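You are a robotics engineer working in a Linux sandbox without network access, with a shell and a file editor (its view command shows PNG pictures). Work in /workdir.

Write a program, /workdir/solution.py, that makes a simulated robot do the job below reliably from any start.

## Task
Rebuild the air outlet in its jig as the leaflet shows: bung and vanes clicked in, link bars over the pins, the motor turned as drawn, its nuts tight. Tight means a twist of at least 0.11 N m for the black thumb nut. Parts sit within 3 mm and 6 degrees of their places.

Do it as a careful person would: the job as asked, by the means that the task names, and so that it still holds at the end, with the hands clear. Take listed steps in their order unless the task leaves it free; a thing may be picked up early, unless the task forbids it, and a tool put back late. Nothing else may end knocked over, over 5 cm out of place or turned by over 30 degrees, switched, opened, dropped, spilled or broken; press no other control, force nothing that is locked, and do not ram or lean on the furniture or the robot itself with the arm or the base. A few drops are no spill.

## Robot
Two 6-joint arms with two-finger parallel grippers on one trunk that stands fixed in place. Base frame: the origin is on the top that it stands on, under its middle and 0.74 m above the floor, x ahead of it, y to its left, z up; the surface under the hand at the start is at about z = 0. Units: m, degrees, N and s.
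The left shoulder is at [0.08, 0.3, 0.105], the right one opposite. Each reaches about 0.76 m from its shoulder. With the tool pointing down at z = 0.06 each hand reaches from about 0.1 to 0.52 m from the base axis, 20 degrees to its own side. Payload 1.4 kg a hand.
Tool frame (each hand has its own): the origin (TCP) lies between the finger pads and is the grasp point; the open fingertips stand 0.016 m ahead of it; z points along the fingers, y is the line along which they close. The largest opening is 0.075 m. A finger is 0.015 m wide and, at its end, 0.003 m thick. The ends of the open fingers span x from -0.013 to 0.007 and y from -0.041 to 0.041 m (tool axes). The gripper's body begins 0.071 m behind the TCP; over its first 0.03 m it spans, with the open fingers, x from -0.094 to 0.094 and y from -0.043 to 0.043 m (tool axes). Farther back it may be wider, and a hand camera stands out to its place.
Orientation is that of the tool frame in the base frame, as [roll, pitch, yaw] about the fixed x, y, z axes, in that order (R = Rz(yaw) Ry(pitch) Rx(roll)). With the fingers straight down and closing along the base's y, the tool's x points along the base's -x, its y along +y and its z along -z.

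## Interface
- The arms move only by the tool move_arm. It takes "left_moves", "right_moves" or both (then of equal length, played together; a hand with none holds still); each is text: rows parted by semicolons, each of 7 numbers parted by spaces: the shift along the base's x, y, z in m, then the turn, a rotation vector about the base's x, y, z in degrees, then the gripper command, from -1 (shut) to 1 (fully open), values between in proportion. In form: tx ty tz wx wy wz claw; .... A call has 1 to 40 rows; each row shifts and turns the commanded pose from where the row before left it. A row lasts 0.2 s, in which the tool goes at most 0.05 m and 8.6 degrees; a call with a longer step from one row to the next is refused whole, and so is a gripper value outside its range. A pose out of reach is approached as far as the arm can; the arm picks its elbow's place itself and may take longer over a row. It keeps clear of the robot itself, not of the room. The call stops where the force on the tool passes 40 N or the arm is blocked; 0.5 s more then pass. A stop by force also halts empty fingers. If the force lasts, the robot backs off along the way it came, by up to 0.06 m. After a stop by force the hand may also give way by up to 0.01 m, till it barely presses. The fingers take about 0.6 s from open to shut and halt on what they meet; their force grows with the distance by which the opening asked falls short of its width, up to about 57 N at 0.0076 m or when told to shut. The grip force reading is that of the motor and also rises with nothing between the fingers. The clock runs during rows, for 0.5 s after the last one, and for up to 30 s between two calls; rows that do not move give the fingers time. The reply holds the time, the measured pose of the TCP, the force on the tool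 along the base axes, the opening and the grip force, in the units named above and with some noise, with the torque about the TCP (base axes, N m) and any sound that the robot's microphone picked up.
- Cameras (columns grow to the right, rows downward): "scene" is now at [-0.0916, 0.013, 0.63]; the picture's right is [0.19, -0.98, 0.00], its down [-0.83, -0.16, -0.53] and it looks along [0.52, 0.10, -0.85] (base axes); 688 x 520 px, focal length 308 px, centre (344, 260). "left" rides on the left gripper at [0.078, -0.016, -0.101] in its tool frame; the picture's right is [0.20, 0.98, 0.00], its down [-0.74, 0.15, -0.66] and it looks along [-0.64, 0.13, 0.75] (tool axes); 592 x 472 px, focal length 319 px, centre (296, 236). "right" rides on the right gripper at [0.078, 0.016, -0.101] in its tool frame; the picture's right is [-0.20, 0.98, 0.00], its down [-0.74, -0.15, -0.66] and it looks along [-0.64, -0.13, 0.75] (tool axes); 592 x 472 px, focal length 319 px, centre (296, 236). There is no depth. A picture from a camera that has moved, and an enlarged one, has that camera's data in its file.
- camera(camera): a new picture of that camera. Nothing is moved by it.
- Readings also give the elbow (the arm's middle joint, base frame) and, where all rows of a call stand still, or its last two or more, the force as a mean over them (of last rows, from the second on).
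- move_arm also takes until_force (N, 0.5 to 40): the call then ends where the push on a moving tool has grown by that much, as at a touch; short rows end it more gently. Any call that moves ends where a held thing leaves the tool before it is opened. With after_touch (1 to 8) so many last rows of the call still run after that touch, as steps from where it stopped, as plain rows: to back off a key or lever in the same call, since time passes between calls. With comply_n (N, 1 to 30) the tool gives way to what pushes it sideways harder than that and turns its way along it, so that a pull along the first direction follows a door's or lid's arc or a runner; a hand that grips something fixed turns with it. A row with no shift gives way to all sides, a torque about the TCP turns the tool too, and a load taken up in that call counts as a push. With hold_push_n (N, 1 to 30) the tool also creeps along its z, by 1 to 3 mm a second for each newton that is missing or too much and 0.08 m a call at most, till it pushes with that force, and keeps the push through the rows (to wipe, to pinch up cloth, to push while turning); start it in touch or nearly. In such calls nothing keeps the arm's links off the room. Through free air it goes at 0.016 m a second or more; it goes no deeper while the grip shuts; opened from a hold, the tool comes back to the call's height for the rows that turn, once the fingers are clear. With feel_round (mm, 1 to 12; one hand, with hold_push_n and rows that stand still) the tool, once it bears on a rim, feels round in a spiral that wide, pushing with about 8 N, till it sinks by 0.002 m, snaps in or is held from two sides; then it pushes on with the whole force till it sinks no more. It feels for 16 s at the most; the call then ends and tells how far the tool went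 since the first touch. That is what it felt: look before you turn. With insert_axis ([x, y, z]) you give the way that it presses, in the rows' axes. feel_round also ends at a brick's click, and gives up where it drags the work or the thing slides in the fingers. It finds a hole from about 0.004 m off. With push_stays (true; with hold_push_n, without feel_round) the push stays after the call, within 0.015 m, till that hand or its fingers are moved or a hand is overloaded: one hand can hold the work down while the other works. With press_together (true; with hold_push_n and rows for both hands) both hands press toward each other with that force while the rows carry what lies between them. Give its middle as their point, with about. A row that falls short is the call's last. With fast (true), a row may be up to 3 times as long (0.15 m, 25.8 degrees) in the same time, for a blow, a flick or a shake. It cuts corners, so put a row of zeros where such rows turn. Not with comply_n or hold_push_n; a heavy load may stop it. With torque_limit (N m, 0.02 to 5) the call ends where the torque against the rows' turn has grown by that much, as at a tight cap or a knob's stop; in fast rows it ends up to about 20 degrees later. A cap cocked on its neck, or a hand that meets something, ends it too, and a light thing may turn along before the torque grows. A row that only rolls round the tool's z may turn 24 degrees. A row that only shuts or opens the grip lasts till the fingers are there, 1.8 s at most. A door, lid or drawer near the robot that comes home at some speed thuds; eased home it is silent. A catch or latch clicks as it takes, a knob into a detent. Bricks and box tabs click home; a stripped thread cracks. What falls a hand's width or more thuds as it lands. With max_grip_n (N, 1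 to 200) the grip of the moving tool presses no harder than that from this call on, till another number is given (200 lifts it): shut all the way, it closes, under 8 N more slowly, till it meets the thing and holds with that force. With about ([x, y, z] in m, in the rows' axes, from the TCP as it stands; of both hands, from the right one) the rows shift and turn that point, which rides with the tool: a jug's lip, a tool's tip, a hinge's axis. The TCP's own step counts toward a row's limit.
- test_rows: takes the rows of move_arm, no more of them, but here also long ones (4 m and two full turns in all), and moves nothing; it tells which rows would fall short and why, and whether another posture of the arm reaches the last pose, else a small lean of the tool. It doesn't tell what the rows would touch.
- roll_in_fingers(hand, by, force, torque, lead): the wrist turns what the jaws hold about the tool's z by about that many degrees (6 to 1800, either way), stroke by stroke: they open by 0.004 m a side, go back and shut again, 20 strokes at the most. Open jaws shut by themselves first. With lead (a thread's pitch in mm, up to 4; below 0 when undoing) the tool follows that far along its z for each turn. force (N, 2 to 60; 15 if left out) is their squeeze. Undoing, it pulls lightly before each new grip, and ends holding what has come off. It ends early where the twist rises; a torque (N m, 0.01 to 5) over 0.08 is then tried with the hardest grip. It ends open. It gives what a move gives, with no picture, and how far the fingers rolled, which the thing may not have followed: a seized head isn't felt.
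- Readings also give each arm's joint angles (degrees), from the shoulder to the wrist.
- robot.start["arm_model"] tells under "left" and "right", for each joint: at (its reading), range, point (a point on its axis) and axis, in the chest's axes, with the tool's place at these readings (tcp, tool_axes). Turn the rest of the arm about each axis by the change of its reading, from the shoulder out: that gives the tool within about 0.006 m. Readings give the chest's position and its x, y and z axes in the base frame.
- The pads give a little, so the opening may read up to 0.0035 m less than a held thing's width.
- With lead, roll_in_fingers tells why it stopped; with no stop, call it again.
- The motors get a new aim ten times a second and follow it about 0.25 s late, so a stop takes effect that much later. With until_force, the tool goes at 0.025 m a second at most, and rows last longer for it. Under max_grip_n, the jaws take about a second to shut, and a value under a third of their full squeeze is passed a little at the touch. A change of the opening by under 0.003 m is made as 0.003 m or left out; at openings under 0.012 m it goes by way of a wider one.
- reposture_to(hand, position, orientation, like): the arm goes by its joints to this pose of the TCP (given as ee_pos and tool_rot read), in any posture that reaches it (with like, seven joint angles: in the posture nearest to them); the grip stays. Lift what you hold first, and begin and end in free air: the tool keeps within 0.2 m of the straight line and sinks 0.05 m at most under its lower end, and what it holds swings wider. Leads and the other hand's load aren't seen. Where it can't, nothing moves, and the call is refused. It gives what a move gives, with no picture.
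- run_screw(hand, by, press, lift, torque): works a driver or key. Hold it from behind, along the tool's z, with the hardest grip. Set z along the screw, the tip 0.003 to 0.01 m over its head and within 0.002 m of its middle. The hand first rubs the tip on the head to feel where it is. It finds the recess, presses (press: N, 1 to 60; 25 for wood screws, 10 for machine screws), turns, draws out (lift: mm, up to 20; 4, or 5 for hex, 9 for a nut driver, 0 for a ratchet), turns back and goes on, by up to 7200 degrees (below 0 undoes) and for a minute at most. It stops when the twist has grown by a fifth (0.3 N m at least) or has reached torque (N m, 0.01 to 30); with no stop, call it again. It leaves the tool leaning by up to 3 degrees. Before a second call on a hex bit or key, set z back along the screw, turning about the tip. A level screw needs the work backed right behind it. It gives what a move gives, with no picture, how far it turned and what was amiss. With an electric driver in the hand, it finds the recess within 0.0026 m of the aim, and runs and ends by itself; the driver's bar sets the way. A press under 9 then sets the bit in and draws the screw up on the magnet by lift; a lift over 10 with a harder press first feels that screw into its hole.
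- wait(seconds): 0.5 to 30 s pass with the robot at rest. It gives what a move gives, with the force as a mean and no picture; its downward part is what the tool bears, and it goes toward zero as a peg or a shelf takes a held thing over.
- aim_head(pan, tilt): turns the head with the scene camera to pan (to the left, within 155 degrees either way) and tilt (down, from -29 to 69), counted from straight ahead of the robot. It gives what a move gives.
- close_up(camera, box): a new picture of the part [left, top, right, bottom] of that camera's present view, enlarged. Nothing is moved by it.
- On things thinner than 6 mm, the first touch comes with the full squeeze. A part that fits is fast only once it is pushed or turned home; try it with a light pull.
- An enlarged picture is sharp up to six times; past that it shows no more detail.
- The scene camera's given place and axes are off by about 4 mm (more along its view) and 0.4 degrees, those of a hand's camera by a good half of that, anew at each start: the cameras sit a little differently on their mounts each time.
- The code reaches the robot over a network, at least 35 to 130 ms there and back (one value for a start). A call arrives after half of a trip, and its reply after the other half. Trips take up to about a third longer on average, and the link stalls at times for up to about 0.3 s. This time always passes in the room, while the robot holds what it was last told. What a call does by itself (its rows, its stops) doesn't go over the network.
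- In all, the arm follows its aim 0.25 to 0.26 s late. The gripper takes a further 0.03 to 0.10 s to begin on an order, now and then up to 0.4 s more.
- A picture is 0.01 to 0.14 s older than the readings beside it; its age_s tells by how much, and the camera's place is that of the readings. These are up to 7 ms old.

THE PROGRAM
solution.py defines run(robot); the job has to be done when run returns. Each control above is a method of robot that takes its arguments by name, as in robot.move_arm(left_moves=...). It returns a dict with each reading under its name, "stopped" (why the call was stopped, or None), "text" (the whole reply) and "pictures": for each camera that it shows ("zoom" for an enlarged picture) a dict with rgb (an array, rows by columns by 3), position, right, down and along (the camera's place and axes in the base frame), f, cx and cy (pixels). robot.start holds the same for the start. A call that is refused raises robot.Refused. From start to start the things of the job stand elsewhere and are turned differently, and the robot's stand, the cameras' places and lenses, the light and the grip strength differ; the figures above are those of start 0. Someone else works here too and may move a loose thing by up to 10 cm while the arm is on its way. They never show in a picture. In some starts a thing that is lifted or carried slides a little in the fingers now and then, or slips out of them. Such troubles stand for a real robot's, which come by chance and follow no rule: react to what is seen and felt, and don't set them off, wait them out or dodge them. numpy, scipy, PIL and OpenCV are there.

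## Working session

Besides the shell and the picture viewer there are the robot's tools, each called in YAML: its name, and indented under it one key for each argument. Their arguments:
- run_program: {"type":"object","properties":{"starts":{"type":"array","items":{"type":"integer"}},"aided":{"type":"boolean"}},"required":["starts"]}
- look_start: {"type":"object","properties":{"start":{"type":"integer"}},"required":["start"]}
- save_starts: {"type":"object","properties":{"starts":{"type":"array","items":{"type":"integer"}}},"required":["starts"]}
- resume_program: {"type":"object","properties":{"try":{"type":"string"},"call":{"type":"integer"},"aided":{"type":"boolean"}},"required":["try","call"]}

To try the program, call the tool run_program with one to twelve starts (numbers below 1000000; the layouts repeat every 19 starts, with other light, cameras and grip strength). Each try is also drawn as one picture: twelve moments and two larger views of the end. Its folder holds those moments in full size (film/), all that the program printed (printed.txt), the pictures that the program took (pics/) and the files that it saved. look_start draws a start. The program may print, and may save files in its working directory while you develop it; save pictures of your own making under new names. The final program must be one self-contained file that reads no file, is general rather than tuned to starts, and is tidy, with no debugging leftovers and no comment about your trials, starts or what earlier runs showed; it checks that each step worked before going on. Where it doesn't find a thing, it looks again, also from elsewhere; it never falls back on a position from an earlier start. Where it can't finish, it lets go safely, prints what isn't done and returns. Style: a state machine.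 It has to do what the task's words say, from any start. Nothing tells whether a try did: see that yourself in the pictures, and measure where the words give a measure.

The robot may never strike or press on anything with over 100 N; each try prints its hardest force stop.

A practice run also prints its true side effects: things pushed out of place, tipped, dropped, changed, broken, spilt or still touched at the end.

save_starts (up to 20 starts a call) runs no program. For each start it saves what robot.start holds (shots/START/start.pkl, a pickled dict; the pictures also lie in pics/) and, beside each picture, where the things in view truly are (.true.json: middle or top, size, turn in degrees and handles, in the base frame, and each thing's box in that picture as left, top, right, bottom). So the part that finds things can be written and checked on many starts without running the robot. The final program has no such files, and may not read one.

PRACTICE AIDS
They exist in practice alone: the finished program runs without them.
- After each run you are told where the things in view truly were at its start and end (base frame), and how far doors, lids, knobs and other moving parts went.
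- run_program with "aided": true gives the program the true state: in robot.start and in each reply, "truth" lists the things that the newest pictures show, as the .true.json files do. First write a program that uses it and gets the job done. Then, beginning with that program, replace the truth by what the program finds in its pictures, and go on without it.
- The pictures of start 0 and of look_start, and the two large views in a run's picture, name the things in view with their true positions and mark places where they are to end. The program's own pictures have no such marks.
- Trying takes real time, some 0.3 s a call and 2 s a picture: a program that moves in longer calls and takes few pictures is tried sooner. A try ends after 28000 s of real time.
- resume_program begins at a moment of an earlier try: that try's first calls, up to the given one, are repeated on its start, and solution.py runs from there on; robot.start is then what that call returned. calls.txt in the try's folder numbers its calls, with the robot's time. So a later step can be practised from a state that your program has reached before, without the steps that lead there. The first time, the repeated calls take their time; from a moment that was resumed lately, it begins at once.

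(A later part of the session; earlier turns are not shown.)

```bash
cd /workdir; cat src/h_plan.py src/i_scout.py; cat exp/dbg.py; cat build.py
```

```text
# ------------------------------------------------------------------------- planning

def spacing(middles, radii, others, other_radii):
    """The narrowest gap between two sets of balls."""
    squares = (np.sum(middles ** 2, -1)[..., None] + np.sum(others ** 2, -1)[..., None, :]
               - 2 * middles @ others.swapaxes(-1, -2))
    return (np.sqrt(np.abs(squares)) - radii[:, None] - other_radii).min((-1, -2))


class Space:
    """The room that one arm has among the things, the walls and the rest of the robot."""

    MARGIN, FLOOR = 0.018, 0.06
    NO_LOAD = np.zeros((0, 4))
    SIGHT = unit((-78, 0, 101))
    # Among an arm's balls: those of its foot and upper arm, those of its hand, those that the robot
    # itself guards, and how much slimmer it takes the links, the gripper, the camera and the fingers.
    TRUNK, HAND, GUARDED = slice(7), slice(15, None), np.r_[7:28, 28:88:5]
    SLIMMER = np.repeat([12, 0, 25, 3], [15, 9, 4, 60]) * MM

    def __init__(self, world, arm, other, posture, without=(), caution=1.0):
        self.arm, self.chain, self.caution = arm, arm.chain, caution
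        far, right, left = world.walls()
        middles, radii = other.chain.balls(posture, other.gap)
        balls = np.r_[np.c_[middles, radii][radii > 0.012], [(*other.chain.tool(posture)[:3, 3], 0.05)],
                      MAST_BALLS + (0, 0, 0, 0.008)]
        self.solids = join([world.shapes(without), solid((far + 0.02, -2, 0), (2, 2, 2)),
                            solid((-2, -2, 0), (2, right, 2)), solid((-2, left, 0), (2, 2, 2))]
                           + [BASE_PLATE.at(a.chain.foot) for a in (arm, other)]
                           + [solid(ball[:3] - ball[3], ball[:3] + ball[3], ball[3]) for ball in balls])

    def clearance(self, q, gap, load=NO_LOAD, floor=0.0):
        """How far postures keep from everything; the farther from the fingertips, the more is allowed for."""
        middles, radii = self.chain.balls(q, gap, load)
        own = spacing(middles[..., self.HAND, :], radii[self.HAND], middles[..., self.TRUNK, :], radii[self.TRUNK])
        middles, radii = middles[..., 3:, :], radii[3:]
        radii = radii + max(self.caution, -0.2) * np.minimum(0.35 * radii, 6 * MM) - 0.5 * MM
        return np.min([self.solids.distance(middles, radii).min(-1), (middles[..., 2] - radii).min(-1) - floor,
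                       own, self.leeway(q)], 0)

    def leeway(self, q):
        """How far postures keep from where the robot, going by its readings, would turn the arm aside."""
        middles, radii = self.arm.motors.balls(q - self.arm.calibration.error(q, 0), OPEN / 2)
        outer = middles[..., self.GUARDED, :], (radii - self.SLIMMER)[self.GUARDED]
        guard = spacing(*outer, GUARD_BALLS[:, :3], GUARD_BALLS[:, 3])
        own = spacing(outer[0][..., 4:, :], outer[1][4:], middles[..., self.TRUNK, :], radii[self.TRUNK] + 0.016)
        return np.minimum(guard, own) - 0.003 - 0.011 * self.caution

    def rate(self, tools, openings, widths, rise):
        """The cost of working at tool poses, to be left backward when empty and upward when loaded.

        Postures like those in which the arm has just had a mishap cost more.
        """
        stages = np.array([tools, tools @ shift(z=-0.03), shift(z=rise) @ tools, standoff(tools)])
        q, room = self.chain.solve(stages)
        room = room.min(0)
        ok = room > 3 * DEG
        cost = np.full(ok.shape, np.inf)
        openings, widths = (np.broadcast_to(x, ok.shape)[ok] for x in (openings, widths))
        clear = np.full(ok.sum(), 0.03)
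        for stage, gap in ((0, openings), (0, widths), (1, openings), (2, widths)):
            left = clear > 0
            clear[left] = np.minimum(clear[left], self.clearance(q[stage][ok][left], gap[left]))
        reach = np.linalg.norm(tools[ok][:, :2, 3] - self.chain.points[0, :2], axis=1)
        slant = np.arccos(-tools[ok][:, 2, :3] @ self.SIGHT)
        excess = np.array([1 - clear / (4 * MM), 1 - room[ok] / (15 * DEG), 7 * (reach - 0.35), slant / (15 * DEG) - 4])
        cost[ok] = np.where(clear > 0, np.maximum(0, excess).sum(0), np.inf)
        for posture in self.arm.mishaps:
            cost += 2 * np.exp(-np.sum((q[0] - posture) ** 2, -1) / (25 * DEG) ** 2)
        return cost

    def viewpoints(self):
        """Postures, clear of everything, from which to look round."""
        x, y, _ = self.chain.points[0]
        q, room = self.chain.solve(np.array([
            hand((x + reach * np.cos(bearing), y + reach * np.sin(bearing), height), bearing + yaw * DEG, tilt * DEG)
            for bearing in np.arange(-90, 91, 15) * DEG for reach in (0.16, 0.24, 0.32, 0.42)
            for height, tilt in ((0.125, -5), (0.15, 8), (0.21, 24)) for yaw in (-80, -40, 0, 40, 80)]))
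        q = q[room > 5 * DEG]
        return q[self.clearance(q, OPEN, floor=self.FLOOR) > self.MARGIN + 0.005]

    def raised(self, q):
        """Postures over a given one, the higher ones tipped up as far as need be."""
        tool, jacobian = self.chain.jacobian(q)
        goals = [[pose(tool[:3, 3] + (0, 0, up), rot(-tip * DEG * jacobian[3:, 1]) @ tool[:3, :3])
                  for tip in (0, 8, 16, 25, 35, 50)] for up in (0.025, 0.05, 0.08, 0.11, 0.15)]
        found, room = self.chain.solve(np.array(goals))
        return [row[ok][0] for row, ok in zip(found, room > 4 * DEG) if ok.any()]

    def route(self, goal, gap, load):
        """Postures through which the arm gets to a goal, well clear of everything, or None."""
        floor = self.FLOOR
        ends = np.array([self.arm.true_angles(), goal])
        tips = self.chain.tool(ends)[:, :3, 3]
        draws = ends[0] + RANDOM.choice([0, 0.5, 1], (150, 1)) * (ends[1] - ends[0])
        draws += RANDOM.normal((0, -12, 0, -5, 0, 0), (12, 12, 15, 12, 8, 15), draws.shape) * DEG
        draws = np.clip(draws, *(self.chain.range + (0.1, -0.1)).T)
        draws = draws[(draws[:, 2] > 35 * DEG) & (self.clearance(draws, gap, load, floor) > self.MARGIN)]
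        nodes = np.array([*ends, *self.raised(ends[0]), *self.raised(ends[1]), *draws[:50]])
        lengths = np.linalg.norm((nodes[:, None] - nodes) * (1, 1.2, 1, 0.6, 0.5, 0.3), axis=2) + 0.05

        def free(a, b, share):
            qs = np.linspace(a, b, int(np.abs(b - a).max() / (2 * DEG)) + 3)
            away = np.linalg.norm(self.chain.tool(qs)[:, None, :3, 3] - tips, axis=2)
            for height, start, slope in ((floor, above, 0.6), (-1, beside, 0.3)):
                need = np.minimum(self.MARGIN, (start - 2 * MM + slope * away).min(1))
                if np.any(self.clearance(qs, gap, load, height) < np.where(need > 0, share * need, need)):
                    return False
            return True

        above, beside = self.clearance(ends, gap, load, floor), self.clearance(ends, gap, load, -1)
        for share in (1, 0.3):
            graph, known = lengths.copy(), set()
            for _ in range(250):
                before = dijkstra(graph, indices=1, return_predecessors=True)[1]
                if before[0] < 0:
                    break
                way = [0]
                while way[-1] != 1:
                    way.append(before[way[-1]])
                for a, b in zip(way, way[1:]):
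                    if (a, b) not in known and not free(nodes[a], nodes[b], share):
                        graph[a, b] = graph[b, a] = 0
                        break
                    known.add((a, b))
                else:
                    return nodes[way]
        return None


def standoff(tools):
    """From where a part is first looked at before it is taken."""
    return shift(z=0.022) @ tools @ shift(z=-0.025)


class Move:
    """One carry: which arm takes a part how, and where it puts it."""

    def __init__(self, arm, grasp, taken, put, final, cost):
        self.arm, self.grasp, self.taken, self.put, self.final, self.cost = arm, grasp, taken, put, final, cost


def plan_move(world, spaces, thing, seat, hold=None):
    """The first carry of the cheapest way to bring a part to its seat, or None.

    Where no grasp suits both places, the part is set down on the way, once or more.
    A part in the hand goes on as it is held; with no seat it is only set down.
    """
    kind = thing.kind
    ways = [(space, grasp) for space in spaces for grasp in kind.grasps]
    poses, openings, widths, own = (np.array([getattr(g, k) for g in kind.grasps])
                                    for k in ("pose", "opening", "width", "cost"))

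    def rate(places, rise):
        """For each place and way: the cost, and the turn of the part that gives it."""
        tools = places[:, None, None] @ kind.symmetries[:, None] @ poses
        costs = [space.rate(tools, openings, widths, rise) + own / 2 for space in spaces]
        if hold:
            space = next(space for space in spaces if space.arm is hold.arm)
            costs.append(space.rate(places[:, None, None] @ kind.symmetries[:, None] @ inv(hold.pose),
                                    hold.grasp.opening, hold.grasp.width, rise))
        costs = np.concatenate(costs, 2)
        return costs.min(1), costs.argmin(1)

    (start,), (start_turn,) = rate(thing.pose[None], 0.02)
    if hold:
        ways.append((None, hold.grasp))
        start = np.r_[np.full(len(ways) - 1, np.inf), 0]
    places = (thing.pose if seat is None else seat)[None]
    costs, turns = rate(places, kind.entry + 0.012)
    ahead = np.array([np.inf if seat is None else 0])
    if np.isfinite(start).any() and (start + costs[0]).min() + ahead[0] > 3.5:
        spots, spot_costs = relay_places(world, thing)
        for batch in spots:
            more = rate(batch, 0.02)
            places, costs, turns = np.r_[places, batch], np.r_[costs, more[0]], np.r_[turns, more[1]]
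        spot_costs = np.r_[0, spot_costs] + 2.5
        ahead = np.r_[ahead, spot_costs[1:] + (50 if hold else np.inf)]
        for _ in range(3):
            holding = (costs + ahead[:, None]).min(0)
            holding[len(spaces) * len(poses):] = np.inf
            ahead[1:] = np.minimum(ahead, spot_costs + (costs + holding).min(1))[1:]
    total = start + costs + ahead[:, None]
    place, way = np.unravel_index(total.argmin(), total.shape)
    if not np.isfinite(total.min()):
        return None
    space, grasp = ways[way]
    return Move(space.arm if space else hold.arm, grasp, kind.symmetries[start_turn[way]],
                places[place] @ kind.symmetries[turns[place, way]], place == 0, total.min())


def relay_places(world, thing):
    """Poses in which a part may be set down on bare table, spot by spot, and their costs."""
    kind = thing.kind
    points, room = world.free_spots(thing)
    merit = np.minimum(room, 0.1) - 0.15 * np.abs(np.hypot(points[:, 0] - 0.06, abs(points[:, 1]) - 0.3) - 0.28)
    merit -= 0.1 * np.abs(points[:, 1])
    others = world.shapes([thing])
    batches, costs = [], []
    while len(points) and len(batches) < 8:
        best = merit.argmax()
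        yaws = np.arange(0, 360, 30) * DEG
        found = [(flat_pose(*points[best], yaw) @ rest, 0.7 * k - 10 * merit[best] + 1)
                 for k, rest in enumerate(kind.rests)
                 for yaw in (yaws[:-(-12 // len(kind.symmetries))] if abs(rest[2, 2]) > 0.99 else yaws)]
        found = [(t, cost) for t, cost in found if others.distance(apply(t, kind.dots)).min() > 0.02]
        if found:
            batches.append(np.array([t for t, _ in found]))
            costs += [cost for _, cost in found]
        keep = np.linalg.norm(points - points[best], axis=1) > 0.09
        points, merit = points[keep], merit[keep]
    return batches, np.array(costs)



# -------------------------------------------------------------------- finding things

class Scout:
    """Finds things in the cameras' pictures and keeps the world up to date."""

    def __init__(self, world, arms):
        self.world, self.arms = world, arms

    def hide_robot(self, picture):
        for middles, radii in [arm.balls() for arm in self.arms] + [(MAST_BALLS[:, :3], MAST_BALLS[:, 3])]:
            picture.hide_balls(middles, radii)
        return picture

    def obstacles(self, picture, thing, placed):
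        """What may hide a thing, in the camera's axes."""
        company = [other for other in self.world.things if thing in (other, other.board)]
        shape = self.world.shapes(company, apply(placed, thing.kind.middle))
        if thing.kind is RAIL_BOARDS:
            shape += join(BAR_BODY.mute().at(placed @ seat) for seat in RAIL_SEATS)
        return shape.at(inv(picture.pose))

    def take_bearings(self, eye, picture, without=()):
        """Corrects an arm's calibration by the frame, if its picture shows that."""
        world = self.world
        if world.frame is None:
            return False
        obstacles = world.shapes([world.things[0], *world.clicked_in(), *without], world.frame[:3, 3], 0.3)
        return eye.find_frame(picture, world.model(world.things[0]), world.frame, obstacles.at(inv(picture.pose)))

    def fit(self, picture, thing, guesses, doubts, expected):
        """The best pose of a thing near one of some guesses, or None.  Less is asked of what was expected there."""
        kind, model, to_camera = thing.kind, self.world.model(thing), inv(picture.pose)
        share, count = (0.1, 20) if expected else (0.4, 50) if kind.size > 0.3 else (0.7, 20)
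        best, placed = None, None
        for guess in guesses:
            obstacles = self.obstacles(picture, thing, guess)
            fit = locate(model, picture, to_camera @ guess, kind.doubt(guess, *doubts), obstacles)
            fit.share = picture.sees(apply(fit.pose, kind.dots), obstacles).mean()
            fit.striking = kind in BOARD_KINDS and fit.share > 0.25 and fit.support + fit.colour > 1.55
            fit.merit -= fit.share < share and not fit.striking
            if best is None or fit.merit > best.merit:
                best, placed = fit, picture.pose @ fit.pose
                if kind.round:
                    placed = placed @ turn(EZ, -as_six(inv(guess) @ placed)[5])
        support = best.support + 0.2 * expected
        plain = best.share >= share and support > kind.plain and support + best.colour > 1.05
        return placed if best.count >= count and (plain or best.striking) else None

    def check(self, eye, thing, margin, *doubts, flip=False):
        """Looks whether a thing is near where it is thought to be, and notes just where."""
        whole = thing.board or thing
        picture = eye.look((whole if flip else thing).kind.around((whole if flip else thing).pose, margin))
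        if thing.fitted:
            self.take_bearings(eye, picture)
        guesses = [whole.pose]
        if flip and len(whole.kind.symmetries) == 1:
            guesses.append(pose(whole.middle) @ turn(EZ, np.pi) @ pose(-whole.middle) @ whole.pose)
        placed = self.fit(picture, whole, guesses, doubts, True)
        if placed is not None:
            self.world.move(whole, placed if thing.fitted or thing.board else thing.kind.laid(placed))
        return placed is not None

    def survey(self, eye):
        """Takes a picture and looks all over it for what is missing.  Tells whether it shows the frame."""
        world, picture = self.world, eye.look()
        framed = eye.arm and self.take_bearings(eye, picture)
        world.note_table(self.hide_robot(picture))
        in_view = picture.covered
        for kind in KINDS:
            for thing in world.lost(kind):
                grounds = (*BOARD_KINDS, FRAMES) if thing.strayed else BOARD_KINDS
                others = [other.shape() for other in world.known() if not (kind.grasps and other.kind in grounds)]
                others += [JIG_RIM.at(other.pose) for other in world.known(FRAMES)]
                picture.covered = in_view.copy()
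                picture.mask(join(others).at(inv(picture.pose)), 4 * MM)
                if not self.spot(eye, picture, thing):
                    break
        return framed

    def spot(self, eye, picture, thing):
        """Scans a picture for a thing's colours, and takes a closer look at the likeliest places."""
        world, kind, origin = self.world, thing.kind, picture.pose[:3, 3]
        rests = kind.rests if thing.strayed else kind.rests[:1]
        found = [(score, guess) for rest in rests for score, guess in scan(world.model(thing), picture, rest, world.inside)
                 if kind is not LEAFLETS or abs(yaw_of(guess)) < 50 * DEG]
        found = [guess for score, guess in sorted(found, key=lambda hit: -hit[0])[:12] if score > 0.45]
        for _ in range(3):
            if not found:
                break
            middle = apply(found[0], kind.middle)
            same = [np.linalg.norm(apply(guess, kind.middle) - middle) < 0.4 * kind.size for guess in found]
            guesses = [world.settle(kind, guess, origin) for guess, near in zip(found, same) if near][:4]
            found = [guess for guess, near in zip(found, same) if not near]
            close = picture if kind.size > 0.3 else self.hide_robot(eye.look(kind.around(guesses[0], 0.03), 5))
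            width, swivel = 3 + 40 * kind.size, 3 + 0.3 / kind.size
            for tilt in (1, 12) if kind.grasps else (1,):
                placed = self.fit(close, thing, guesses, (width, width, 4, tilt, tilt, swivel), False)
                if placed is not None and world.admit(thing, world.settle(kind, placed, origin)):
                    return True
        return False
# ---- development hooks (never part of the final program)
import pickle,time,sys
np.set_printoptions(precision=1,suppress=True,linewidth=200)
LOGF=open('log.txt','w'); T0=time.time(); DUMP=[]; NOTE=[0]; JOB=[None]; SAVE=[True]
def L(*a):
    j=JOB[0]; print('%4d'%CALLS[0],*a,file=LOGF,flush=True)
def six(T): return as_six(T)*np.r_[[1000]*3,[1/DEG]*3]
def note(tag,pic,*items):
    im=np.ascontiguousarray((255*(pic.rgb[:,:,::-1]/255.)**.6).astype(np.uint8))
    for sh,T in items:
        o=Outline(sh,T,pic,step=4,most=3000)
        for p,b in zip(np.round(o.pixels).astype(int),o.border): im[p[1],p[0]]=(0,0,255) if b else (0,255,255)
    NOTE[0]+=1; cv2.putText(im,'%d c%d %s'%(NOTE[0],CALLS[0],tag),(4,14),0,.5,(0,255,255),1); cv2.imwrite('n%03d.jpg'%NOTE[0],im,[1,88]); return 'n%03d'%NOTE[0]
CALLS=[0]; LIMIT=[2700]; SKIP=[True]; SNAP=[None]
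class Cut(Exception): pass
class Counted:
    def __init__(s,r): s.r=r; s.start=r.start; s.Refused=r.Refused
    def __getattr__(s,n):
        def f(**k):
            if time.time()-T0>LIMIT[0] or CALLS[0]>1800: raise Cut()
            r=getattr(s.r,n)(**k); CALLS[0]+=1
            if r.get('heard') or r.get('stopped'): L('   !!',r.get('heard'),r.get('stopped'))
            return r
        return f
_look=Eye.look
def look(s,*a,**k):
    p=_look(s,*a,**k); p.call=CALLS[0]; p.eye=s; return p
Eye.look=look
_locate=locate
def locate(model,picture,guess,doubt,obstacles=None,tries=1000):
    f=_locate(model,picture,guess,doubt,obstacles,tries); who=sys._getframe(1).f_code.co_name
    LAST.append((model,picture,guess,f)); return f
LAST=[]; STATE=[None]
_fit=Scout.fit
def fit(s,picture,thing,guesses,doubts,expected):
    LAST.clear(); r=_fit(s,picture,thing,guesses,doubts,expected); m,p,g,f=max(LAST,key=lambda x:x[3].merit); T=p.pose@f.pose
    L('   fit',thing.kind.name,'OK' if r is not None else 'NO','sup %.2f n%d col %.2f sh %.2f'%(f.support,f.count,f.colour,f.share),'at',apply(T,thing.kind.middle)*1000,'yaw %.0f up %.2f'%(yaw_of(T)/DEG,T[2,2]),'moved',six(inv(g)@f.pose),note(thing.kind.name,p,(m.shape,f.pose)))
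    DUMP.append(dict(what='fit',call=p.call,eye=p.eye.name,cast=p.eye.cast,pose=p.pose,kind=thing.kind.name,T=T,sup=f.support,n=f.count,col=f.colour,share=f.share,strayed=thing.strayed,state=STATE[0],holders=[v.holder for v in s.world.things if v.board is thing],obst=[(t.kind.name,t.pose) for t in s.world.known() if t is not thing and t.board is not thing],gap=p.eye.arm and p.eye.arm.gap,mount=p.eye.arm and p.eye.mount,ok=r is not None,doubts=doubts,guesses=guesses)); return r
Scout.fit=fit
_ff=Eye.find_frame
def ff(s,picture,model,frame,obstacles=None):
    t=s.arm.tool(); ok=_ff(s,picture,model,frame,obstacles); f=s.last; u=s.arm.tool()
    L('   frame',ok,'%.2f n%d'%(f.support,f.count),'tcp moved',(u[:3,3]-t[:3,3])*1000,rotvec(u@inv(t))/DEG,note('frame',picture,(model.shape,f.pose)) if not ok or f.support<.85 else ''); return ok
Eye.find_frame=ff
_nt=World.note_table
def nt(s,p):
    _nt(s,p); DUMP.append(dict(what='survey',call=p.call,eye=p.eye.name,cast=p.eye.cast,pose=p.pose,covered=np.packbits(p.covered))); L('  survey',p.eye.name,p.pose[:3,3]*1000,'walls',np.array(s.walls())*1000,'lost',[t.kind.name for t in s.lost()])
World.note_table=nt
_lal=Job.look_at_load
def lal(s,*d):
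    h=s.hold; H=h.pose; LAST.clear(); r=_lal(s,*d); fs=[x for x in LAST if x[0] is h.thing.kind.model]; p=fs[0][1]
    L('   held',' '.join('%.2f/%.2f'%(x[3].support,x[3].colour) for x in fs),'shift',(h.placed()[:3,3]-(h.arm.tool()@H)[:3,3])*1000,rotvec(inv(H)@h.pose)/DEG,note('held',p,(fs[0][0].shape,inv(s.eye.mount)@h.pose)))
    DUMP.append(dict(what='held',call=p.call,eye=p.eye.name,cast=p.eye.cast,pose=p.pose,kind=h.thing.kind.name,H0=H,H=h.pose,mount=s.eye.mount,gap=h.arm.gap,pads=h.grasp.pads,grasp=h.grasp.pose)); return r
Job.look_at_load=lal
def where(j):
    a=j.arm; r=a.reply; o='F%s gap %.1f'%(np.array(r[a.side+'_ft_force']),a.gap*1000)
    if j.hold and j.move: d=j.hold.placed()@inv(j.move.put); o='off %s %s '%((j.hold.placed()[:3,3]-j.move.put[:3,3])*1000,rotvec(d)/DEG)+o
    return o
for _n in ('steer','press'):
    def _w(f,n):
        def g(s,goal,*a,**k):
            f(s,goal,*a,**k); t=s.tool(); L('     ',n,('%.0f'%np.linalg.norm(a[0])) if n=='press' else (t[:3,3]-goal[:3,3])*1000,where(JOB[0]))
        return g
    setattr(Arm,_n,_w(getattr(Arm,_n),_n))
_follow=Arm.follow
def follow(s,path,rest=2,free=True,**k):
    q0=s.q.copy(); b=s.true_angles(); lag=s.lag.copy(); a0=s.motors.solve(s.aim)[0]
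    _follow(s,path,rest,free,**k); DUMP.append(dict(what='follow',call=CALLS[0],side=s.side,q0=q0,begin=b,path=np.array(path),lag=lag,a0=a0,aim=s.motors.solve(s.aim)[0],q=s.q.copy(),true=s.true_angles(),free=free,state=STATE[0],F=s.reply[s.side+'_ft_force']))
Arm.follow=follow
_swing=Job.swing
def swing(s,a,b,*r,**k):
    try: _swing(s,a,b,*r,**k)
    finally:
        t=s.arm.tool(); L('      swing %.0f>%.0f'%(a,b),'at %.0f'%(wrap(yaw_of(t)-yaw_of(s.nut_tools(0)))/DEG),'M',s.arm.torque*100,'off',(t-s.nut_tools(0))[:3,3]*1000,where(s))
Job.swing=swing
import io,zlib,base64,copy
class Pk(pickle.Pickler):
    def persistent_id(s,o):
        if isinstance(o,Counted): return ('robot',)
        if isinstance(o,Kind): return ('kind',o.name)
        if isinstance(o,Picture): return ('pic',o.f,o.centre,o.size,o.pose,o.covered)
        if isinstance(o,dict) and 'arm_model' in o: return ('start',o['arm_model'])
        if isinstance(o,dict) and 'pictures' in o: return ('reply',{k:v for k,v in o.items() if k!='pictures'})
        if isinstance(o,type) and globals().get(o.__name__) is o: return ('class',o.__name__)
def snapshot(j):
    b=io.BytesIO(); Pk(b,2).dump(j); open('snap%04d.z'%CALLS[0],'wb').write(zlib.compress(b.getvalue()))
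def restore(data,robot):
    class Un(pickle.Unpickler):
        def persistent_load(s,p):
            if p[0]=='robot': return robot
            if p[0]=='kind': return next(k for k in KINDS if k.name==p[1])
            if p[0]=='class': return globals()[p[1]]
            if p[0]=='start': return dict(arm_model=p[1])
            if p[0]=='reply': return p[1]
            o=Picture.__new__(Picture); o.f,o.centre,o.size,o.pose,o.covered=p[1:]; return o
    return Un(io.BytesIO(zlib.decompress(base64.b64decode(data)))).load()
_finish=Job.finish
def finish(s):
    if SKIP[0] and not s.step.done and s.world.frame is not None:
        print('SKIPPED',s.step.name); L('SKIPPED',s.step.name); s.let_go(); s.step.done=True; s.step.effort=s.step.setbacks=0; return State.CHOOSE
    return _finish(s)
Job.finish=finish
for _s in State:
    if _s is State.DONE: continue
    def _w(f,n):
        def g(s):
            JOB[0]=s; STATE[0]=n; L(s.step.name,n,'t%.0f real%.0f'%(s.arm.reply['time_s'],time.time()-T0),s.arm.side,where(s))
            if n=='choose':
                try: snapshot(s)
                except Exception as e: L('no snapshot',repr(e))
            try: r=f(s)
            except Exception as e: L('  SETBACK',repr(e)); raise
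            if n=='plan' and r in (State.PICK,State.INSERT,State.SET_DOWN):
                m=s.move; L('  move',m.arm.side,'final' if m.final else 'relay','cost %.1f'%m.cost,'to',m.put[:3,3]*1000,'lean %.0f>%.0f'%tuple(np.arccos(np.clip(-(T@m.grasp.pose)[2,2],-1,1))/DEG for T in (s.step.thing.pose,m.put)))
            if n=='survey':
                for t in s.world.things:
                    if not t.board: L('WORLD',t.kind.name,None if t.pose is None else (t.middle*1000,round(yaw_of(t.pose)/DEG)))
                l=s.world.known(LEAFLETS)
                if l: cv2.imwrite('leaf.png',s.scene.look(apply(l[0].pose@LEAN,np.array([(0,210,0),(130,210,0),(0,0,0),(130,0,0)])*MM),6).rgb[:,:,::-1])
            return r
        return g
    setattr(Job,_s.name.lower(),_w(getattr(Job,_s.name.lower()),_s.name.lower()))
def run(robot):
    r=Counted(robot)
    try:
        if SNAP[0]:
            CALLS[0]=SNAP[0][0]; j=restore(SNAP[0][1],r); j.survey=lambda: State.CHOOSE
        else: j=Job(r)
        j.run()
    except Cut: print('CUT OFF in',j.step.name)
    finally: pickle.dump(DUMP,open('dump.pkl','wb'))
    print('calls',CALLS[0],'real %.0f'%(time.time()-T0))
"""python3 build.py [exp.py] : src/* (+ experiment) -> solution.py"""
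import glob,sys
s=''.join(open(f).read() for f in sorted(glob.glob('/workdir/src/*.py')))
for f in sys.argv[1:]: s+='\n\n'+open(f).read()
open('/workdir/solution.py','w').write(s); compile(s,'solution.py','exec'); print(len(s.splitlines()),'lines')
```

```bash
cd /workdir; cat tmp/refr.py; cat ed.py; cat dry.py; cat mock.py | head -80
```

```text
"""replays the frame fits of runs from the snapshots with the current src; usage: refr.py out RUN..."""
import sys,re,io,zlib,base64; sys.path.insert(0,'/workdir')
from dev import *
import dev
G=vars(dev)
def restore(path):
    class Un(pickle.Unpickler):
        def find_class(s,m,n): return G[n] if n in G and isinstance(G[n],type) and not m.startswith(('numpy','scipy','builtins')) else super().find_class(m,n)
        def persistent_load(s,p):
            if p[0]=='robot': return None
            if p[0]=='kind': return next(k for k in KINDS if k.name==p[1])
            if p[0]=='class': return G[p[1]]
            if p[0]=='start': return dict(arm_model=p[1])
            if p[0]=='reply': return p[1]
            o=Picture.__new__(Picture); o.f,o.centre,o.size,o.pose,o.covered=p[1:]; return o
    return Un(io.BytesIO(zlib.decompress(open(path,'rb').read()))).load()
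def cases(run,want=lambda *a:True):
    D=dump(run); held={d['call']:d for d in D if d['what']=='held'}; fol=[d for d in D if d['what']=='follow']
    job=None; lines=open('runs/%s/log.txt'%run).read().split('\n'); done=0
    for i,l in enumerate(lines):
        m=re.match(r'\s*(\d+) (\S.*?) (\w+) t\d+ real\d+ (\w+)',l)
        if m:
            call,name,state,side=int(m.group(1)),m.group(2),m.group(3),m.group(4)
            if state=='choose' and os.path.exists('runs/%s/snap%04d.z'%(run,call)): job=restore('runs/%s/snap%04d.z'%(run,call)); done=call
        m=re.search(r'gap ([\d.]+)',l)
        if m: gap=float(m.group(1))*MM
        m=re.match(r'\s*(\d+)\s+frame (True|False) ([\d.]+) n(\d+)',l)
        if not m or job is None or state in('find',): continue
        c=int(m.group(1)); pic(run,c) ; f=dev._PM[run][c]; p=load(f)
        arm=min(job.arms,key=lambda a:a.side!=side); eye=job.eyes[arm]
        if state in('insert','reach_nut','set_down'):
            last=[d for d in fol if d['call']<=c][-1]; arm=next(a for a in job.arms if a.side==last['side']); eye=job.eyes[arm]
        for d in fol:
            if done<d['call']<=c: next(a for a in job.arms if a.side==d['side']).set_angles(d['q'])
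        done=c
        if state=='reach_nut': gap=0.042
        p.tints-=np.float32(eye.cast); arm.set_angles(arm.motors.solve(p.pose@inv(eye.told_mount))[0]); p.pose=eye.pose(); arm.gap=gap
        p.hide(fingers(gap).at(inv(eye.mount)))
        step=next(s for s in job.steps if s.name==name); thing=step.thing
        if thing is None:
            taken=[o.thing for o in job.steps]
            thing=step.thing=max((t for t in job.world.things if t.kind is step.kind and t not in taken),key=lambda t:-1 if t.pose is None else t.pose[1,3])
        without=[]
        if state in('insert','set_down'):
            without=[thing]
            if c in held: p.cover+=thing.kind.model.shape.mute().at(inv(eye.mount)@held[c]['H0'])
        else: thing.pose=job.world.frame@step.seat; thing.board=None
        yield run,c,name,state,l,job,eye,p,without
MOT=os.environ.get('MOT')=='1'
if __name__=='__main__':
    out=[]
    for run in sys.argv[2:]:
        for run,c,name,state,l,job,eye,p,without in cases(run):
            w=job.world
            for t in w.known(MOTORS): t.fast=name.startswith('nut') and MOT
            arm=eye.arm; cal=arm.calibration
            obst=w.shapes([w.things[0],*w.clicked_in(),*without],w.frame[:3,3],0.3).at(inv(p.pose)); model=w.model(w.things[0])
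            guess,slope=cal.expect(arm.q,eye.mount,w.frame); doubt=slope@cal.doubt@slope.T; wide=4*doubt+spread(2,2,2,1,1,1)
            def chi(f):
                a=as_six(inv(guess)@f.pose); return a@np.linalg.solve(doubt+f.covariance+spread(.05,.05,.05,.02,.02,.02),a)
            fits=[fit_shape(model.shape,[p],guess,wide,obst,(10,6,4,3))]
            if fits[0].support-.003*chi(fits[0])<0.8:
                for dd in (doubt+spread(2,2,2,.7,.7,.7),2*doubt):
                    o=locate(model,p,guess,dd,obst,2500); fits.append(fit_shape(model.shape,[p],o.pose,wide,obst,(4,3),guess))
            best=max(fits,key=lambda f:f.support-.002*chi(f)); t=arm.tool()
            ok=best.support-.002*chi(best)>=.6 and best.count>=80
            obs=dict(side=arm.side,q=arm.q.copy(),slack=cal.slack.copy(),mount=eye.mount,frame=w.frame,pose=best.pose,cov=best.covariance,model=cal.start['arm_model'])
            if ok: cal.observe(arm.q,eye.mount,w.frame,best)
            out.append(dict(obs=obs,run=run,call=c,name=name,state=state,line=l,fits=[(f.support,f.count,chi(f)) for f in fits],best=(best.support,best.count,chi(best)),moved=(arm.tool()-t)[:3,3]*1000,ok=ok))
        print(run,len(out),flush=True)
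    pickle.dump(out,open(sys.argv[1],'wb'))
def sub(f,a,b,n=1):
    import glob
    f=glob.glob('/workdir/src/%s*.py'%f)[0] if len(f)==1 else '/workdir/'+f
    s=open(f).read(); assert s.count(a)>=1,(f,a); assert n!=1 or s.count(a)==1,('many',a); open(f,'w').write(s.replace(a,b,n))
"""whole job on the kinematic mock, perception replaced by truth"""
import sys; sys.path.insert(0,'tmp')
import dev; from truth import *
from mock import Mock
import time
def desc(m,T):
    z=T[:3,2]; return '%s(%d,%d l%d)'%(m.arm.side[0],*(T[:2,3]*1000),np.degrees(np.arccos(-z[2])))
class M(Mock):
    def reply(s):
        r=Mock.reply(s); j=getattr(s,'job',None)
        for h in s.c:
            if s.g[h]==-1 and j: r[h+'_finger_gap']=(j.move.grasp.width-.001) if not j.step.thing.fitted or j.hold else .017
            r[h+'_wrist_torque']=[0,0,(.05+.4*(len(j.step.twists)>1))*(1 if s.g[h]==-1 else -1) if j else 0]
        r['heard']='snap' if j and j.hold and j.hold.placed()[2,3]<j.move.put[2,3]+.0002 else None
        return r
    def move_arm(s,**k):
        s.calls+=1; r=Mock.move_arm(s,**k)
        return r
for n in map(int,sys.argv[1:]):
    r=M(n); r.calls=0; j=r.job=Job(r); fill(j.world,n); out=['%d:'%n]
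    j.steps=[s for k,s in enumerate(j.steps) if sum(t.kind is s.kind for t in j.steps[:k])<len(j.world.known(s.kind))]
    Scout.take_bearings=lambda *a:True; Scout.survey=lambda s,e:True; Scout.check=lambda s,e,t,*a,**k:(t.fitted and a[1]==1 and setattr(t,'pose',j.move.put)) or True; Job.look_at_load=lambda *a:True; Eye.find_mount=lambda s:True; Job.aside=lambda s:0
    j.search=lambda f,m:True
    pick=j.pick
    def p():
        m=j.move; th=j.step.thing
        if th.kind is VANES: out.append('v%s%d c%.1f'%(m.arm.side[0],np.degrees(np.arccos(-m.grasp.pose[2,2])),m.cost))
        else: out.append('| %s %s>%s c%.1f'%(th.kind.name[:2],desc(m,th.pose@m.grasp.pose),desc(m,m.put@m.grasp.pose)[1:],m.cost))
        return pick()
    j.pick=p; t0=time.time(); j.run(); print(' '.join(out),'t%.0f sim%.0f calls %d'%(time.time()-t0,r.t,r.calls))
"""python3 mock.py start : runs solution.py on a kinematic stand-in (start pictures only)"""
import sys,pickle,runpy,numpy as np
from scipy.spatial.transform import Rotation as Ro
import dev as D
class Mock:
    class Refused(Exception): pass
    def __init__(s,n):
        s.start=pickle.load(open('/workdir/shots/%d/start.pkl'%n,'rb')); s.c={h:D.Chain(s.start,h) for h in('left','right')}
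        s.q={h:np.radians(s.start[h+'_joint angles'])[D.Chain.USED] for h in s.c}; s.home={h:c.tool(s.q[h]) for h,c in s.c.items()}; s.aim=dict(s.home); s.g={h:1. for h in s.c}; s.t=0
    def reply(s):
        r=dict(stopped=None,text='',time_s=s.t,pictures={})
        for h,c in s.c.items():
            T=c.tool(s.q[h]); r[h+'_ee_pos']=T[:3,3].round(4); r[h+'_tool_rot']=Ro.from_matrix(T[:3,:3]).as_euler('xyz',degrees=True).round(1)
            r[h+'_joint angles']=list(np.insert(np.degrees(s.q[h]),2,0).round(1)); r[h+'_finger_gap']=(s.g[h]+1)*.0375; r[h+'_ft_force']=[0,0,0]; r[h+'_finger_force']=0; r[h+'_wrist_torque']=[0,0,0]
        return r
    def step(s,h):
        c,ok=s.c[h].solve(s.aim[h])
        if ok<-1e-3: print('MOCK unreachable',h,s.aim[h][:3,3])
        s.q[h]=np.clip(s.q[h],c-D.Arm.BAND*1.1,c+D.Arm.BAND*1.1)
    def move_arm(s,**k):
        for h in s.c:
            rows=k.get(h+'_moves')
            if not rows: continue
            rows=np.array([r.split() for r in rows.split(';')],float); assert len(rows)<=40
            for r in rows:
                assert np.linalg.norm(r[:3])<=.05 and np.linalg.norm(r[3:6])<=8.6,r
                s.aim[h]=D.pose(s.aim[h][:3,3]+r[:3],D.rot(np.radians(r[3:6]))@s.aim[h][:3,:3]); s.g[h]=r[6]; s.step(h); s.t+=.2
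        return s.reply()
    def reposture_to(s,hand,position,orientation,like=None):
        s.aim[hand]=D.pose(position,Ro.from_euler('xyz',orientation,degrees=True).as_matrix()); s.step(hand); return s.reply()
    def camera(s,camera):
        p=dict(s.start['pictures'][camera])
        if camera in s.c:
            T=s.c[camera].tool(s.q[camera])@D.inv(s.home[camera])@D.Picture(p).pose
            p.update(position=T[:3,3],right=T[:3,0],down=T[:3,1],along=T[:3,2])
        return dict(pictures={camera:p})
    def close_up(s,camera,box): return dict(pictures={'zoom':s.camera(camera)['pictures'][camera]})
    def __getattr__(s,n): return lambda **k:s.reply()
if __name__=='__main__':
    import os; os.chdir('/workdir/tmp'); runpy.run_path('/workdir/solution.py')['run'](Mock(int(sys.argv[1])))
```

```bash
cd /workdir; cat src/d_fit.py
```

```text
# ------------------------------------------------------------------ pictures, fitting

# The ranges of lightness, blueness and greenness (logarithms) that make up each colour.
TABLE_TINT = (0.0, 0.42, 0.03)
COLOURS = {
    "table": ((-1.2, 0.25, -0.1), (0.7, 0.75, 0.15)),
    "white": ((0.1, -0.3, -0.1), (3.0, 0.22, 0.12)),
    "metal": ((-1.3, -0.35, -0.1), (3.0, 0.3, 0.12)),
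    "hollow": ((-5.0, -0.4, -0.2), (0.05, 0.6, 0.2)),
    "black": ((-5.0, -0.45, -0.2), (-0.7, 0.6, 0.2)),
    "grey": ((-1.2, -0.2, -0.08), (0.0, 0.2, 0.08)),
    "wood": ((-2.2, -1.2, -0.07), (0.9, -0.35, 0.25)),
    "brass": ((-2.0, -3.0, 0.22), (1.2, -0.6, 1.5)),
    "red": ((-2.5, -3.0, -2.0), (1.0, -0.5, -0.22)),
    "teal": ((-1.6, 0.45, 0.25), (1.0, 2.0, 1.0)),
    "blue": ((-1.6, 0.75, -0.15), (0.8, 2.0, 0.2))}
UNSEEN = 0.35


class Picture:
    """A camera's picture.  Points are given in the camera's axes: right, down, along."""

    def __init__(self, data):
        self.rgb = np.asarray(data["rgb"])
        self.f = float(data["f"])
        self.centre = np.array([data["cx"], data["cy"]], float) - 0.5
        self.size = np.array(self.rgb.shape[1::-1])
        self.pose = pose(data["position"], square(np.transpose([data[k] for k in ("right", "down", "along")])))
        self.smooth = cv2.GaussianBlur(self.rgb.astype(np.float32), (0, 0), 0.7)
        r, g, b = np.log(self.smooth + 4).transpose(2, 0, 1)
        self.tints = np.stack([(r + g + b) / 3, b - r, g - (r + b) / 2], 2)
        self.cover = Shape()
        self.covered, self.blind = np.zeros((2,) + self.rgb.shape[:2], np.uint8)
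        self.maps = {}

    def cast(self):
        """How the table's tint in this picture differs from its usual one."""
        light, blue, green = tints = self.tints[::3, ::3].reshape(-1, 3).T
        table = (blue > 0.25) & (blue < 0.8) & (abs(green) < 0.15) & (light > 3.7)
        return np.median(tints[:, table], 1) - TABLE_TINT if table.sum() > 200 else np.array([4.4, 0, 0])

    def mask(self, shape, grow=0):
        """Leaves the colours of a known shape out of account."""
        for triangle in shape.triangles[(shape.triangles[..., 2] > 0.01).all(1)]:
            corners = np.clip(self.project(triangle), -9e3, 9e3).astype(np.int32)
            cv2.fillConvexPoly(self.covered, corners, 1)
            if grow:
                cv2.polylines(self.covered, [corners], True, 1, 1 + int(2 * grow * self.f / triangle[:, 2].max()))
        self.maps = {key: image for key, image in self.maps.items() if key == "edges"}

    def hide(self, shape):
        """Notes something that stands in the view."""
        self.cover += shape.mute()
        self.mask(shape)

    def hide_balls(self, middles, radii):
        """Notes balls (base axes) that stand in front of all else."""
        for middle, r in zip(apply(inv(self.pose), middles), radii):
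            if middle[2] > 1.3 * r:
                way = unit(middle)
                across = unit(np.cross(way, EY + 0.01))
                ring = middle + circle(r, n=12) @ np.array([across, np.cross(way, across)])
                cv2.fillConvexPoly(self.blind, np.clip(self.project(ring), -9e3, 9e3).astype(np.int32), 1)
        self.covered |= self.blind

    def colour(self, name, blur=0):
        """How well each pixel has a colour, from 0 to 1."""
        if (name, blur) not in self.maps:
            if blur:
                image = cv2.GaussianBlur(self.colour(name), (0, 0), blur)
            elif "|" in name:
                image = np.max([self.colour(part) for part in name.split("|")], 0)
            else:
                low, high = np.array(COLOURS[name], np.float32)
                inside = np.minimum(self.tints - low, high - self.tints) / np.float32((0.25, 0.12, 0.08))
                image = np.where(self.covered, np.float32(UNSEEN), np.clip(inside + 0.5, 0, 1).prod(2))
            self.maps[name, blur] = image
        return self.maps[name, blur]

    def edges(self):
        """For eight directions across an edge, each pixel's distance from the nearest such edge."""
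        if "edges" not in self.maps:
            light = self.smooth.mean(2, keepdims=True)
            image = cv2.GaussianBlur(light + 1.7 * (self.smooth - light), (0, 0), 0.8)
            gx, gy = (cv2.Sobel(image, -1, *way) / (6.4 + 0.16 * light) for way in ((1, 0), (0, 1)))
            xx, xy, yy = ((a * b).mean(2) for a, b in ((gx, gx), (gx, gy), (gy, gy)))
            angle = np.arctan2(2 * xy, xx - yy) / 2
            size = np.sqrt(np.hypot(2 * xy, xx - yy))
            size = 100 * np.minimum(size / max(0.35, 2.2 * np.median(size[::4, ::4])), 300)
            found = cv2.Canny((size * np.cos(angle)).astype(np.int16), (size * np.sin(angle)).astype(np.int16),
                              100, 200, L2gradient=True) > 0
            apart = [np.abs((angle * 8 / np.pi - k + 4) % 8 - 4) for k in range(8)]
            self.maps["edges"] = np.array([cv2.distanceTransform(np.uint8(~found | (a > 1.1)), cv2.DIST_L2, 3)
                                           for a in apart])
        return self.maps["edges"]

    def project(self, points):
        return self.centre + self.f * points[..., :2] / np.maximum(points[..., 2:], 1e-3)

    def ray(self, pixels):
        xy = (np.asarray(pixels, float) - self.centre) / self.f
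        return np.concatenate([xy, np.ones_like(xy[..., :1])], -1)

    def shows(self, pixels, margin=0):
        return np.all((pixels >= margin) & (pixels <= self.size - 1 - margin), -1)

    def sees(self, points, obstacles):
        """Which points are in the picture with nothing in front of them."""
        pixels = self.project(points)
        u, v = np.clip(pixels, 0, self.size - 1).astype(int).T
        return (self.shows(pixels) & (self.blind[v, u] == 0)
                & ~hidden(points, (self.cover + (obstacles or Shape())).triangles))

    def sample(self, pixels, image=None):
        grid = np.ascontiguousarray(pixels, np.float32).reshape(len(pixels), -1, 2)
        out = cv2.remap(self.smooth if image is None else image, grid, None, cv2.INTER_LINEAR,
                        borderMode=cv2.BORDER_REPLICATE)
        return out.reshape(pixels.shape[:-1] + (-1,))


def hidden(points, triangles, slack=0.35 * MM):
    """Which points lie behind one of the triangles, all in camera axes."""
    a, b, c = triangles.transpose(1, 0, 2)
    normal = np.cross(b - a, c - a)
    depth = np.sum(normal * a, 1)
    front = depth < 0
    a, b, c, normal, depth = a[front], b[front], c[front], normal[front], depth[front]
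    inside = points @ normal.T - depth < -slack * np.linalg.norm(normal, axis=1)
    for p, q in ((a, b), (b, c), (c, a)):
        inside &= points @ np.cross(p, q).T <= 0
    return inside.any(1)


class Outline:
    """Points along those edges of a shape that a picture should show."""

    def __init__(self, shape, placed, picture, obstacles=None, step=6.0, most=450):
        seen = shape.at(placed)
        facing = np.einsum("nkj,nj->nk", seen.normals, -unit(seen.ends.mean(1))) > 0
        sharp = np.sum(seen.normals[:, 0] * seen.normals[:, 1], 1) < 0.8
        rim = shape.shade > 0
        use = (facing[:, 0] != facing[:, 1]) | (facing.all(1) & sharp)
        edge = np.flatnonzero(np.where(rim, facing[:, 0], use))
        fine = 1.5 * np.median(np.abs(seen.ends[..., 2])) / picture.f
        length = np.linalg.norm(np.diff(seen.ends[edge], axis=1)[:, 0], axis=1)
        count = np.clip(length / fine, 1, 400).astype(int)
        share = np.concatenate([(np.arange(n) + 0.5) / n for n in count] + [[]])
        piece = np.repeat(1.0 / count, count)
        edge = np.repeat(edge, count)
        along = seen.ends[edge, 1] - seen.ends[edge, 0]
        points = seen.ends[edge, 0] + share[:, None] * along
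        pixels = picture.project(points)
        run = picture.project(points + along * piece[:, None]) - pixels
        length = np.linalg.norm(run, axis=1) * (picture.shows(pixels, 4) & (points[:, 2] > 0.02))
        step = max(step, length.sum() / (1.6 * most))
        keep = np.flatnonzero(np.diff(np.floor(np.cumsum(length) / step), prepend=0))
        keep = keep[picture.sees(points[keep], seen + (obstacles or Shape()))]
        self.edge, self.share, self.step = edge[keep], share[keep], step
        self.pixels = pixels[keep]
        self.points = apply(inv(placed), points[keep])
        self.across = unit(run[keep])[:, ::-1] * (1, -1)
        outward = seen.normals[self.edge].sum(1)
        outward = picture.project(points[keep] + 1e-4 * outward) - self.pixels
        is_rim = rim[self.edge]
        side = np.where(is_rim, 1.0, np.sign(np.sum(outward * self.across, 1)) + 1e-9)
        self.across *= np.sign(side)[:, None]
        self.border = is_rim | (facing[self.edge, 0] != facing[self.edge, 1])
        self.dark = shape.shade[self.edge] == 2

    def search(self, picture, reach, choices=4):
        """Finds the steps in colour across the outline: their offsets and strengths."""
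        s = np.arange(-reach - 2, reach + 3.0)
        along = self.across[:, ::-1] * (1, -1)
        line = self.pixels[:, None] + s[:, None] * self.across[:, None]
        colour = np.mean([picture.sample(line + k * along[:, None]) for k in (-2, -1, 0, 1, 2)], 0)
        slope = (colour[:, 2:] - colour[:, :-2]) / 2
        brighter = slope.mean(2)
        size = np.sqrt(brighter ** 2 + 3 * slope.var(2))
        a, b, c = size[:, :-2], size[:, 1:-1], size[:, 2:]
        peak = (b >= a) & (b > c)
        where = s[2:-2] + 0.5 * (a - c) / np.where(peak, a - 2 * b + c, -1)
        contrast = b / (0.8 + 0.02 * colour[:, 2:-2].mean(2))
        strength = peak * contrast ** 2 / (contrast ** 2 + 4) * (contrast > 0.7)
        wrong = self.dark[:, None] & (brighter[:, 1:-1] > 0.5 * b)
        strength = strength * np.where(wrong, 0.1, 1.0) * (1 + 0.1 * np.log1p(contrast))
        best = np.argsort(-strength, 1)[:, :choices]
        return np.take_along_axis(where, best, 1), np.take_along_axis(strength, best, 1)


class Fit:
    """Where a shape is in camera axes, how sure that is, and how much of it was seen."""

    def __init__(self, placed, covariance, support, count):
        self.pose, self.covariance, self.support, self.count = placed, covariance, support, count


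def fit_shape(shape, pictures, guess, doubt, obstacles=None, reach=(8, 4, 3), prior=None):
    """Moves a shape from a guessed pose till its edges lie on those of the pictures.

    The pictures share one camera position.  doubt is the covariance, along and about the
    shape's own axes, of its distance from the prior pose (the guess, if none is given).
    """
    prior = guess if prior is None else prior
    stiff = np.linalg.inv(doubt)
    placed, info, support, count = guess, stiff, 0.0, 0
    for span in reach:
        rows, offsets, strengths, borders = [], [], [], []
        for picture in pictures:
            o = Outline(shape, placed, picture, obstacles)
            if len(o.edge) < 6:
                continue
            p = apply(placed, o.points)
            pull = np.c_[o.across, -np.sum(o.across * p[:, :2], 1) / p[:, 2]] * picture.f / p[:, 2:]
            pull = pull @ placed[:3, :3]
            rows.append(np.c_[pull, np.cross(o.points, pull)])
            where, strength = o.search(picture, span)
            offsets.append(where)
            strengths.append(strength)
            borders.append(o.border)
        if not rows:
            return Fit(placed, np.linalg.inv(stiff), 0.0, 0)
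        rows, offsets, strengths, borders = map(np.concatenate, (rows, offsets, strengths, borders))
        away, move = as_six(inv(prior) @ placed), np.zeros(6)
        for width in np.geomspace(0.6 * span, max(0.7, 0.15 * span), 10):
            miss = offsets - (rows @ move)[:, None]
            weight = strengths * np.exp(-0.5 * (miss / width) ** 2)
            weight /= weight.sum(1, keepdims=True) + 0.25
            total = weight.sum(1) / (2 + width ** 2)
            info = rows.T @ (rows * total[:, None]) + stiff
            aim = (weight * offsets).sum(1) / (2 + width ** 2)
            move = np.linalg.solve(info, rows.T @ aim - stiff @ away)
        placed = placed @ offset(move)
        met = ((np.abs(offsets - (rows @ move)[:, None]) < 1.3) & (strengths > 0.25)).any(1)
        support, count = met[borders].sum() / max(borders.sum(), 1), int(met.sum())
    return Fit(placed, np.linalg.inv(info), support, count)


def colour_scores(model, picture, poses, blur=0):
    """How well a model's colours match the picture at each of many poses."""
    total = 0
    for name, weight, (points, normals) in model.patches:
        seen = points @ poses[:, :3, :3].swapaxes(1, 2) + poses[:, None, :3, 3]
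        facing = np.clip(-3 * np.sum(normals @ poses[:, :3, :3].swapaxes(1, 2) * unit(seen), 2), 0, 1)
        pixels = picture.project(seen)
        match = np.where(picture.shows(pixels), picture.sample(pixels, picture.colour(name, blur))[..., 0], UNSEEN)
        total = total + weight * (np.sum(match * facing, 1) + UNSEEN / 4) / (facing.sum(1) + 1 / 4)
    return total / sum(patch[1] for patch in model.patches)


def edge_scores(outline, picture, poses, blur):
    """How near an outline lies to the picture's edges at each of many poses."""
    pixels = picture.project(outline.points @ poses[:, :3, :3].swapaxes(1, 2) + poses[:, None, :3, 3])
    u, v = np.clip(pixels + 0.5, 0, picture.size - 1).astype(int).transpose(2, 0, 1)
    way = np.round(np.arctan2(*outline.across.T[::-1]) * 8 / np.pi).astype(int) % 8
    near = 1 / (1 + np.square(picture.edges()[way, v, u] / blur))
    return np.where(picture.shows(pixels), near, UNSEEN).sum(1) / (len(way) + 1)


def search(model, picture, guess, doubt, obstacles=None, tries=1000, wanted=4):
    """Random search round a guess for a few different poses whose edges and colours match."""
    root = np.linalg.cholesky(doubt)
    outline = Outline(model.shape, guess, picture, obstacles, 3, 110)
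    if len(outline.points) < 6:
        return guess[None]

    def moved(draws):
        moves = draws @ root.T
        poses = np.tile(np.eye(4), (len(draws), 1, 1))
        poses[:, :3, 3], poses[:, :3, :3] = moves[:, :3], Rotation.from_rotvec(moves[:, 3:]).as_matrix()
        return guess @ poses

    slides = np.array([picture.project(apply(t, outline.points)) - outline.pixels for t in moved(0.01 * np.eye(6))])
    slides = 100 * slides.reshape(6, -1) / np.sqrt(len(outline.points))
    strengths, ways = np.linalg.eigh(slides @ slides.T)
    strengths = np.sqrt(np.abs(strengths)) + 1e-6
    parents, width = np.zeros((1, 6)), 1.3 * strengths.max()
    while True:
        draws = RANDOM.standard_normal((tries, 6)) * np.minimum(width / strengths, 1.3 if len(parents) == 1 else 0.5)
        draws = parents[np.arange(tries) % len(parents)] + draws @ ways.T
        draws[:len(parents)] = parents
        poses = moved(draws)
        scores = (edge_scores(outline, picture, poses, 1 + 0.2 * width) - 0.004 * np.sum(draws ** 2, 1)
                  + 0.5 * colour_scores(model, picture, poses, 2 ** round(np.log2(0.5 + 0.2 * width)) // 1))
        order, best = np.argsort(-scores), []
        while len(order) and len(best) < (wanted if width < 1.5 else 14):
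            best.append(order[0])
            order = order[np.linalg.norm((draws[order] - draws[order[0]]) @ slides, axis=1) > 2 + 0.5 * width]
        if width < 1.5:
            return poses[best][scores[best] > scores.max() - 0.15]
        parents, width = draws[best], 0.45 * width


def locate(model, picture, guess, doubt, obstacles=None, tries=1000):
    """The best fit of a model near a guess."""
    fits = [fit_shape(model.shape, [picture], start, doubt, obstacles, (5, 3), guess)
            for start in search(model, picture, guess, doubt, obstacles, tries)]
    for fit in fits:
        fit.colour = colour_scores(model, picture, fit.pose[None])[0]
        away = as_six(inv(guess) @ fit.pose)
        fit.merit = fit.support + 0.5 * fit.colour - 0.003 * away @ np.linalg.solve(doubt, away)
    return max(fits, key=lambda fit: fit.merit)


def scan(model, picture, rest, allowed, tries=3000, wanted=4):
    """Poses (base axes) at which a model's colours match, anywhere in a picture.

    rest is the model's pose but for its place on the table and its turn about the vertical.
    """
    name, _, (anchors, _) = model.patches[0]
    anchors = apply(rest, anchors)
    size = np.ptp(apply(rest, model.shape.ends.reshape(-1, 3))[:, :2], axis=0).max()
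    origin, to_camera = picture.pose[:3, 3], inv(picture.pose)

    def hits(pixels, z):
        rays = picture.ray(pixels) @ picture.pose[:3, :3].T
        return origin + rays * ((z - origin[2]) / np.minimum(rays[:, 2], -1e-3))[:, None]

    key = picture.colour(name)[::2, ::2] * (picture.covered[::2, ::2] == 0)
    v, u = np.nonzero(key > 0.4)
    points = hits(2 * np.c_[u, v], anchors[:, 2].mean())
    keep = allowed(points)
    if keep.sum() < 4:
        return []
    u, v, depth = u[keep], v[keep], apply(to_camera, points[keep])[:, 2]
    scale = picture.f / np.median(depth)
    crowd = cv2.blur(key, (int(size * scale * 1.2) + 1,) * 2)
    weight = (1.001 - crowd[v, u]) ** 4 * cv2.blur(key, (3, 3))[v, u] ** 2 * depth ** 2
    k = RANDOM.choice(len(u), tries, p=weight / weight.sum())
    yaw, anchor = RANDOM.uniform(-np.pi, np.pi, tries), RANDOM.choice(anchors, tries)
    place = (hits(2 * np.c_[u[k], v[k]], anchor[:, 2]) @ (1, 1j, 0)) - anchor @ (1, 1j, 0) * np.exp(1j * yaw)
    for width in size * np.array([0.12, 0.05, 0.02, 0.01]):
        poses = flat_pose(place.real, place.imag, 0, yaw) @ rest
        scores = colour_scores(model, picture, to_camera @ poses, 2 ** round(np.log2(0.5 + 0.15 * width * scale)) // 1)
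        order, best = np.argsort(-scores * allowed(poses[:, :3, 3])), []
        while len(order) and len(best) < 6 * wanted:
            best.append(order[0])
            order = order[(abs(place[order] - place[order[0]]) > 0.35 * size)
                          | (abs(wrap(yaw[order] - yaw[order[0]])) > 50 * DEG)]
        noise = RANDOM.standard_normal((3, tries // 3)) * width * (np.arange(tries // 3) >= len(best))
        place, yaw = (np.resize(x[best], tries // 3) for x in (place, yaw))
        place, yaw = place + noise[0] + 1j * noise[1], yaw + 3 * noise[2] / size
    return [(scores[k], poses[k]) for k in best]
```

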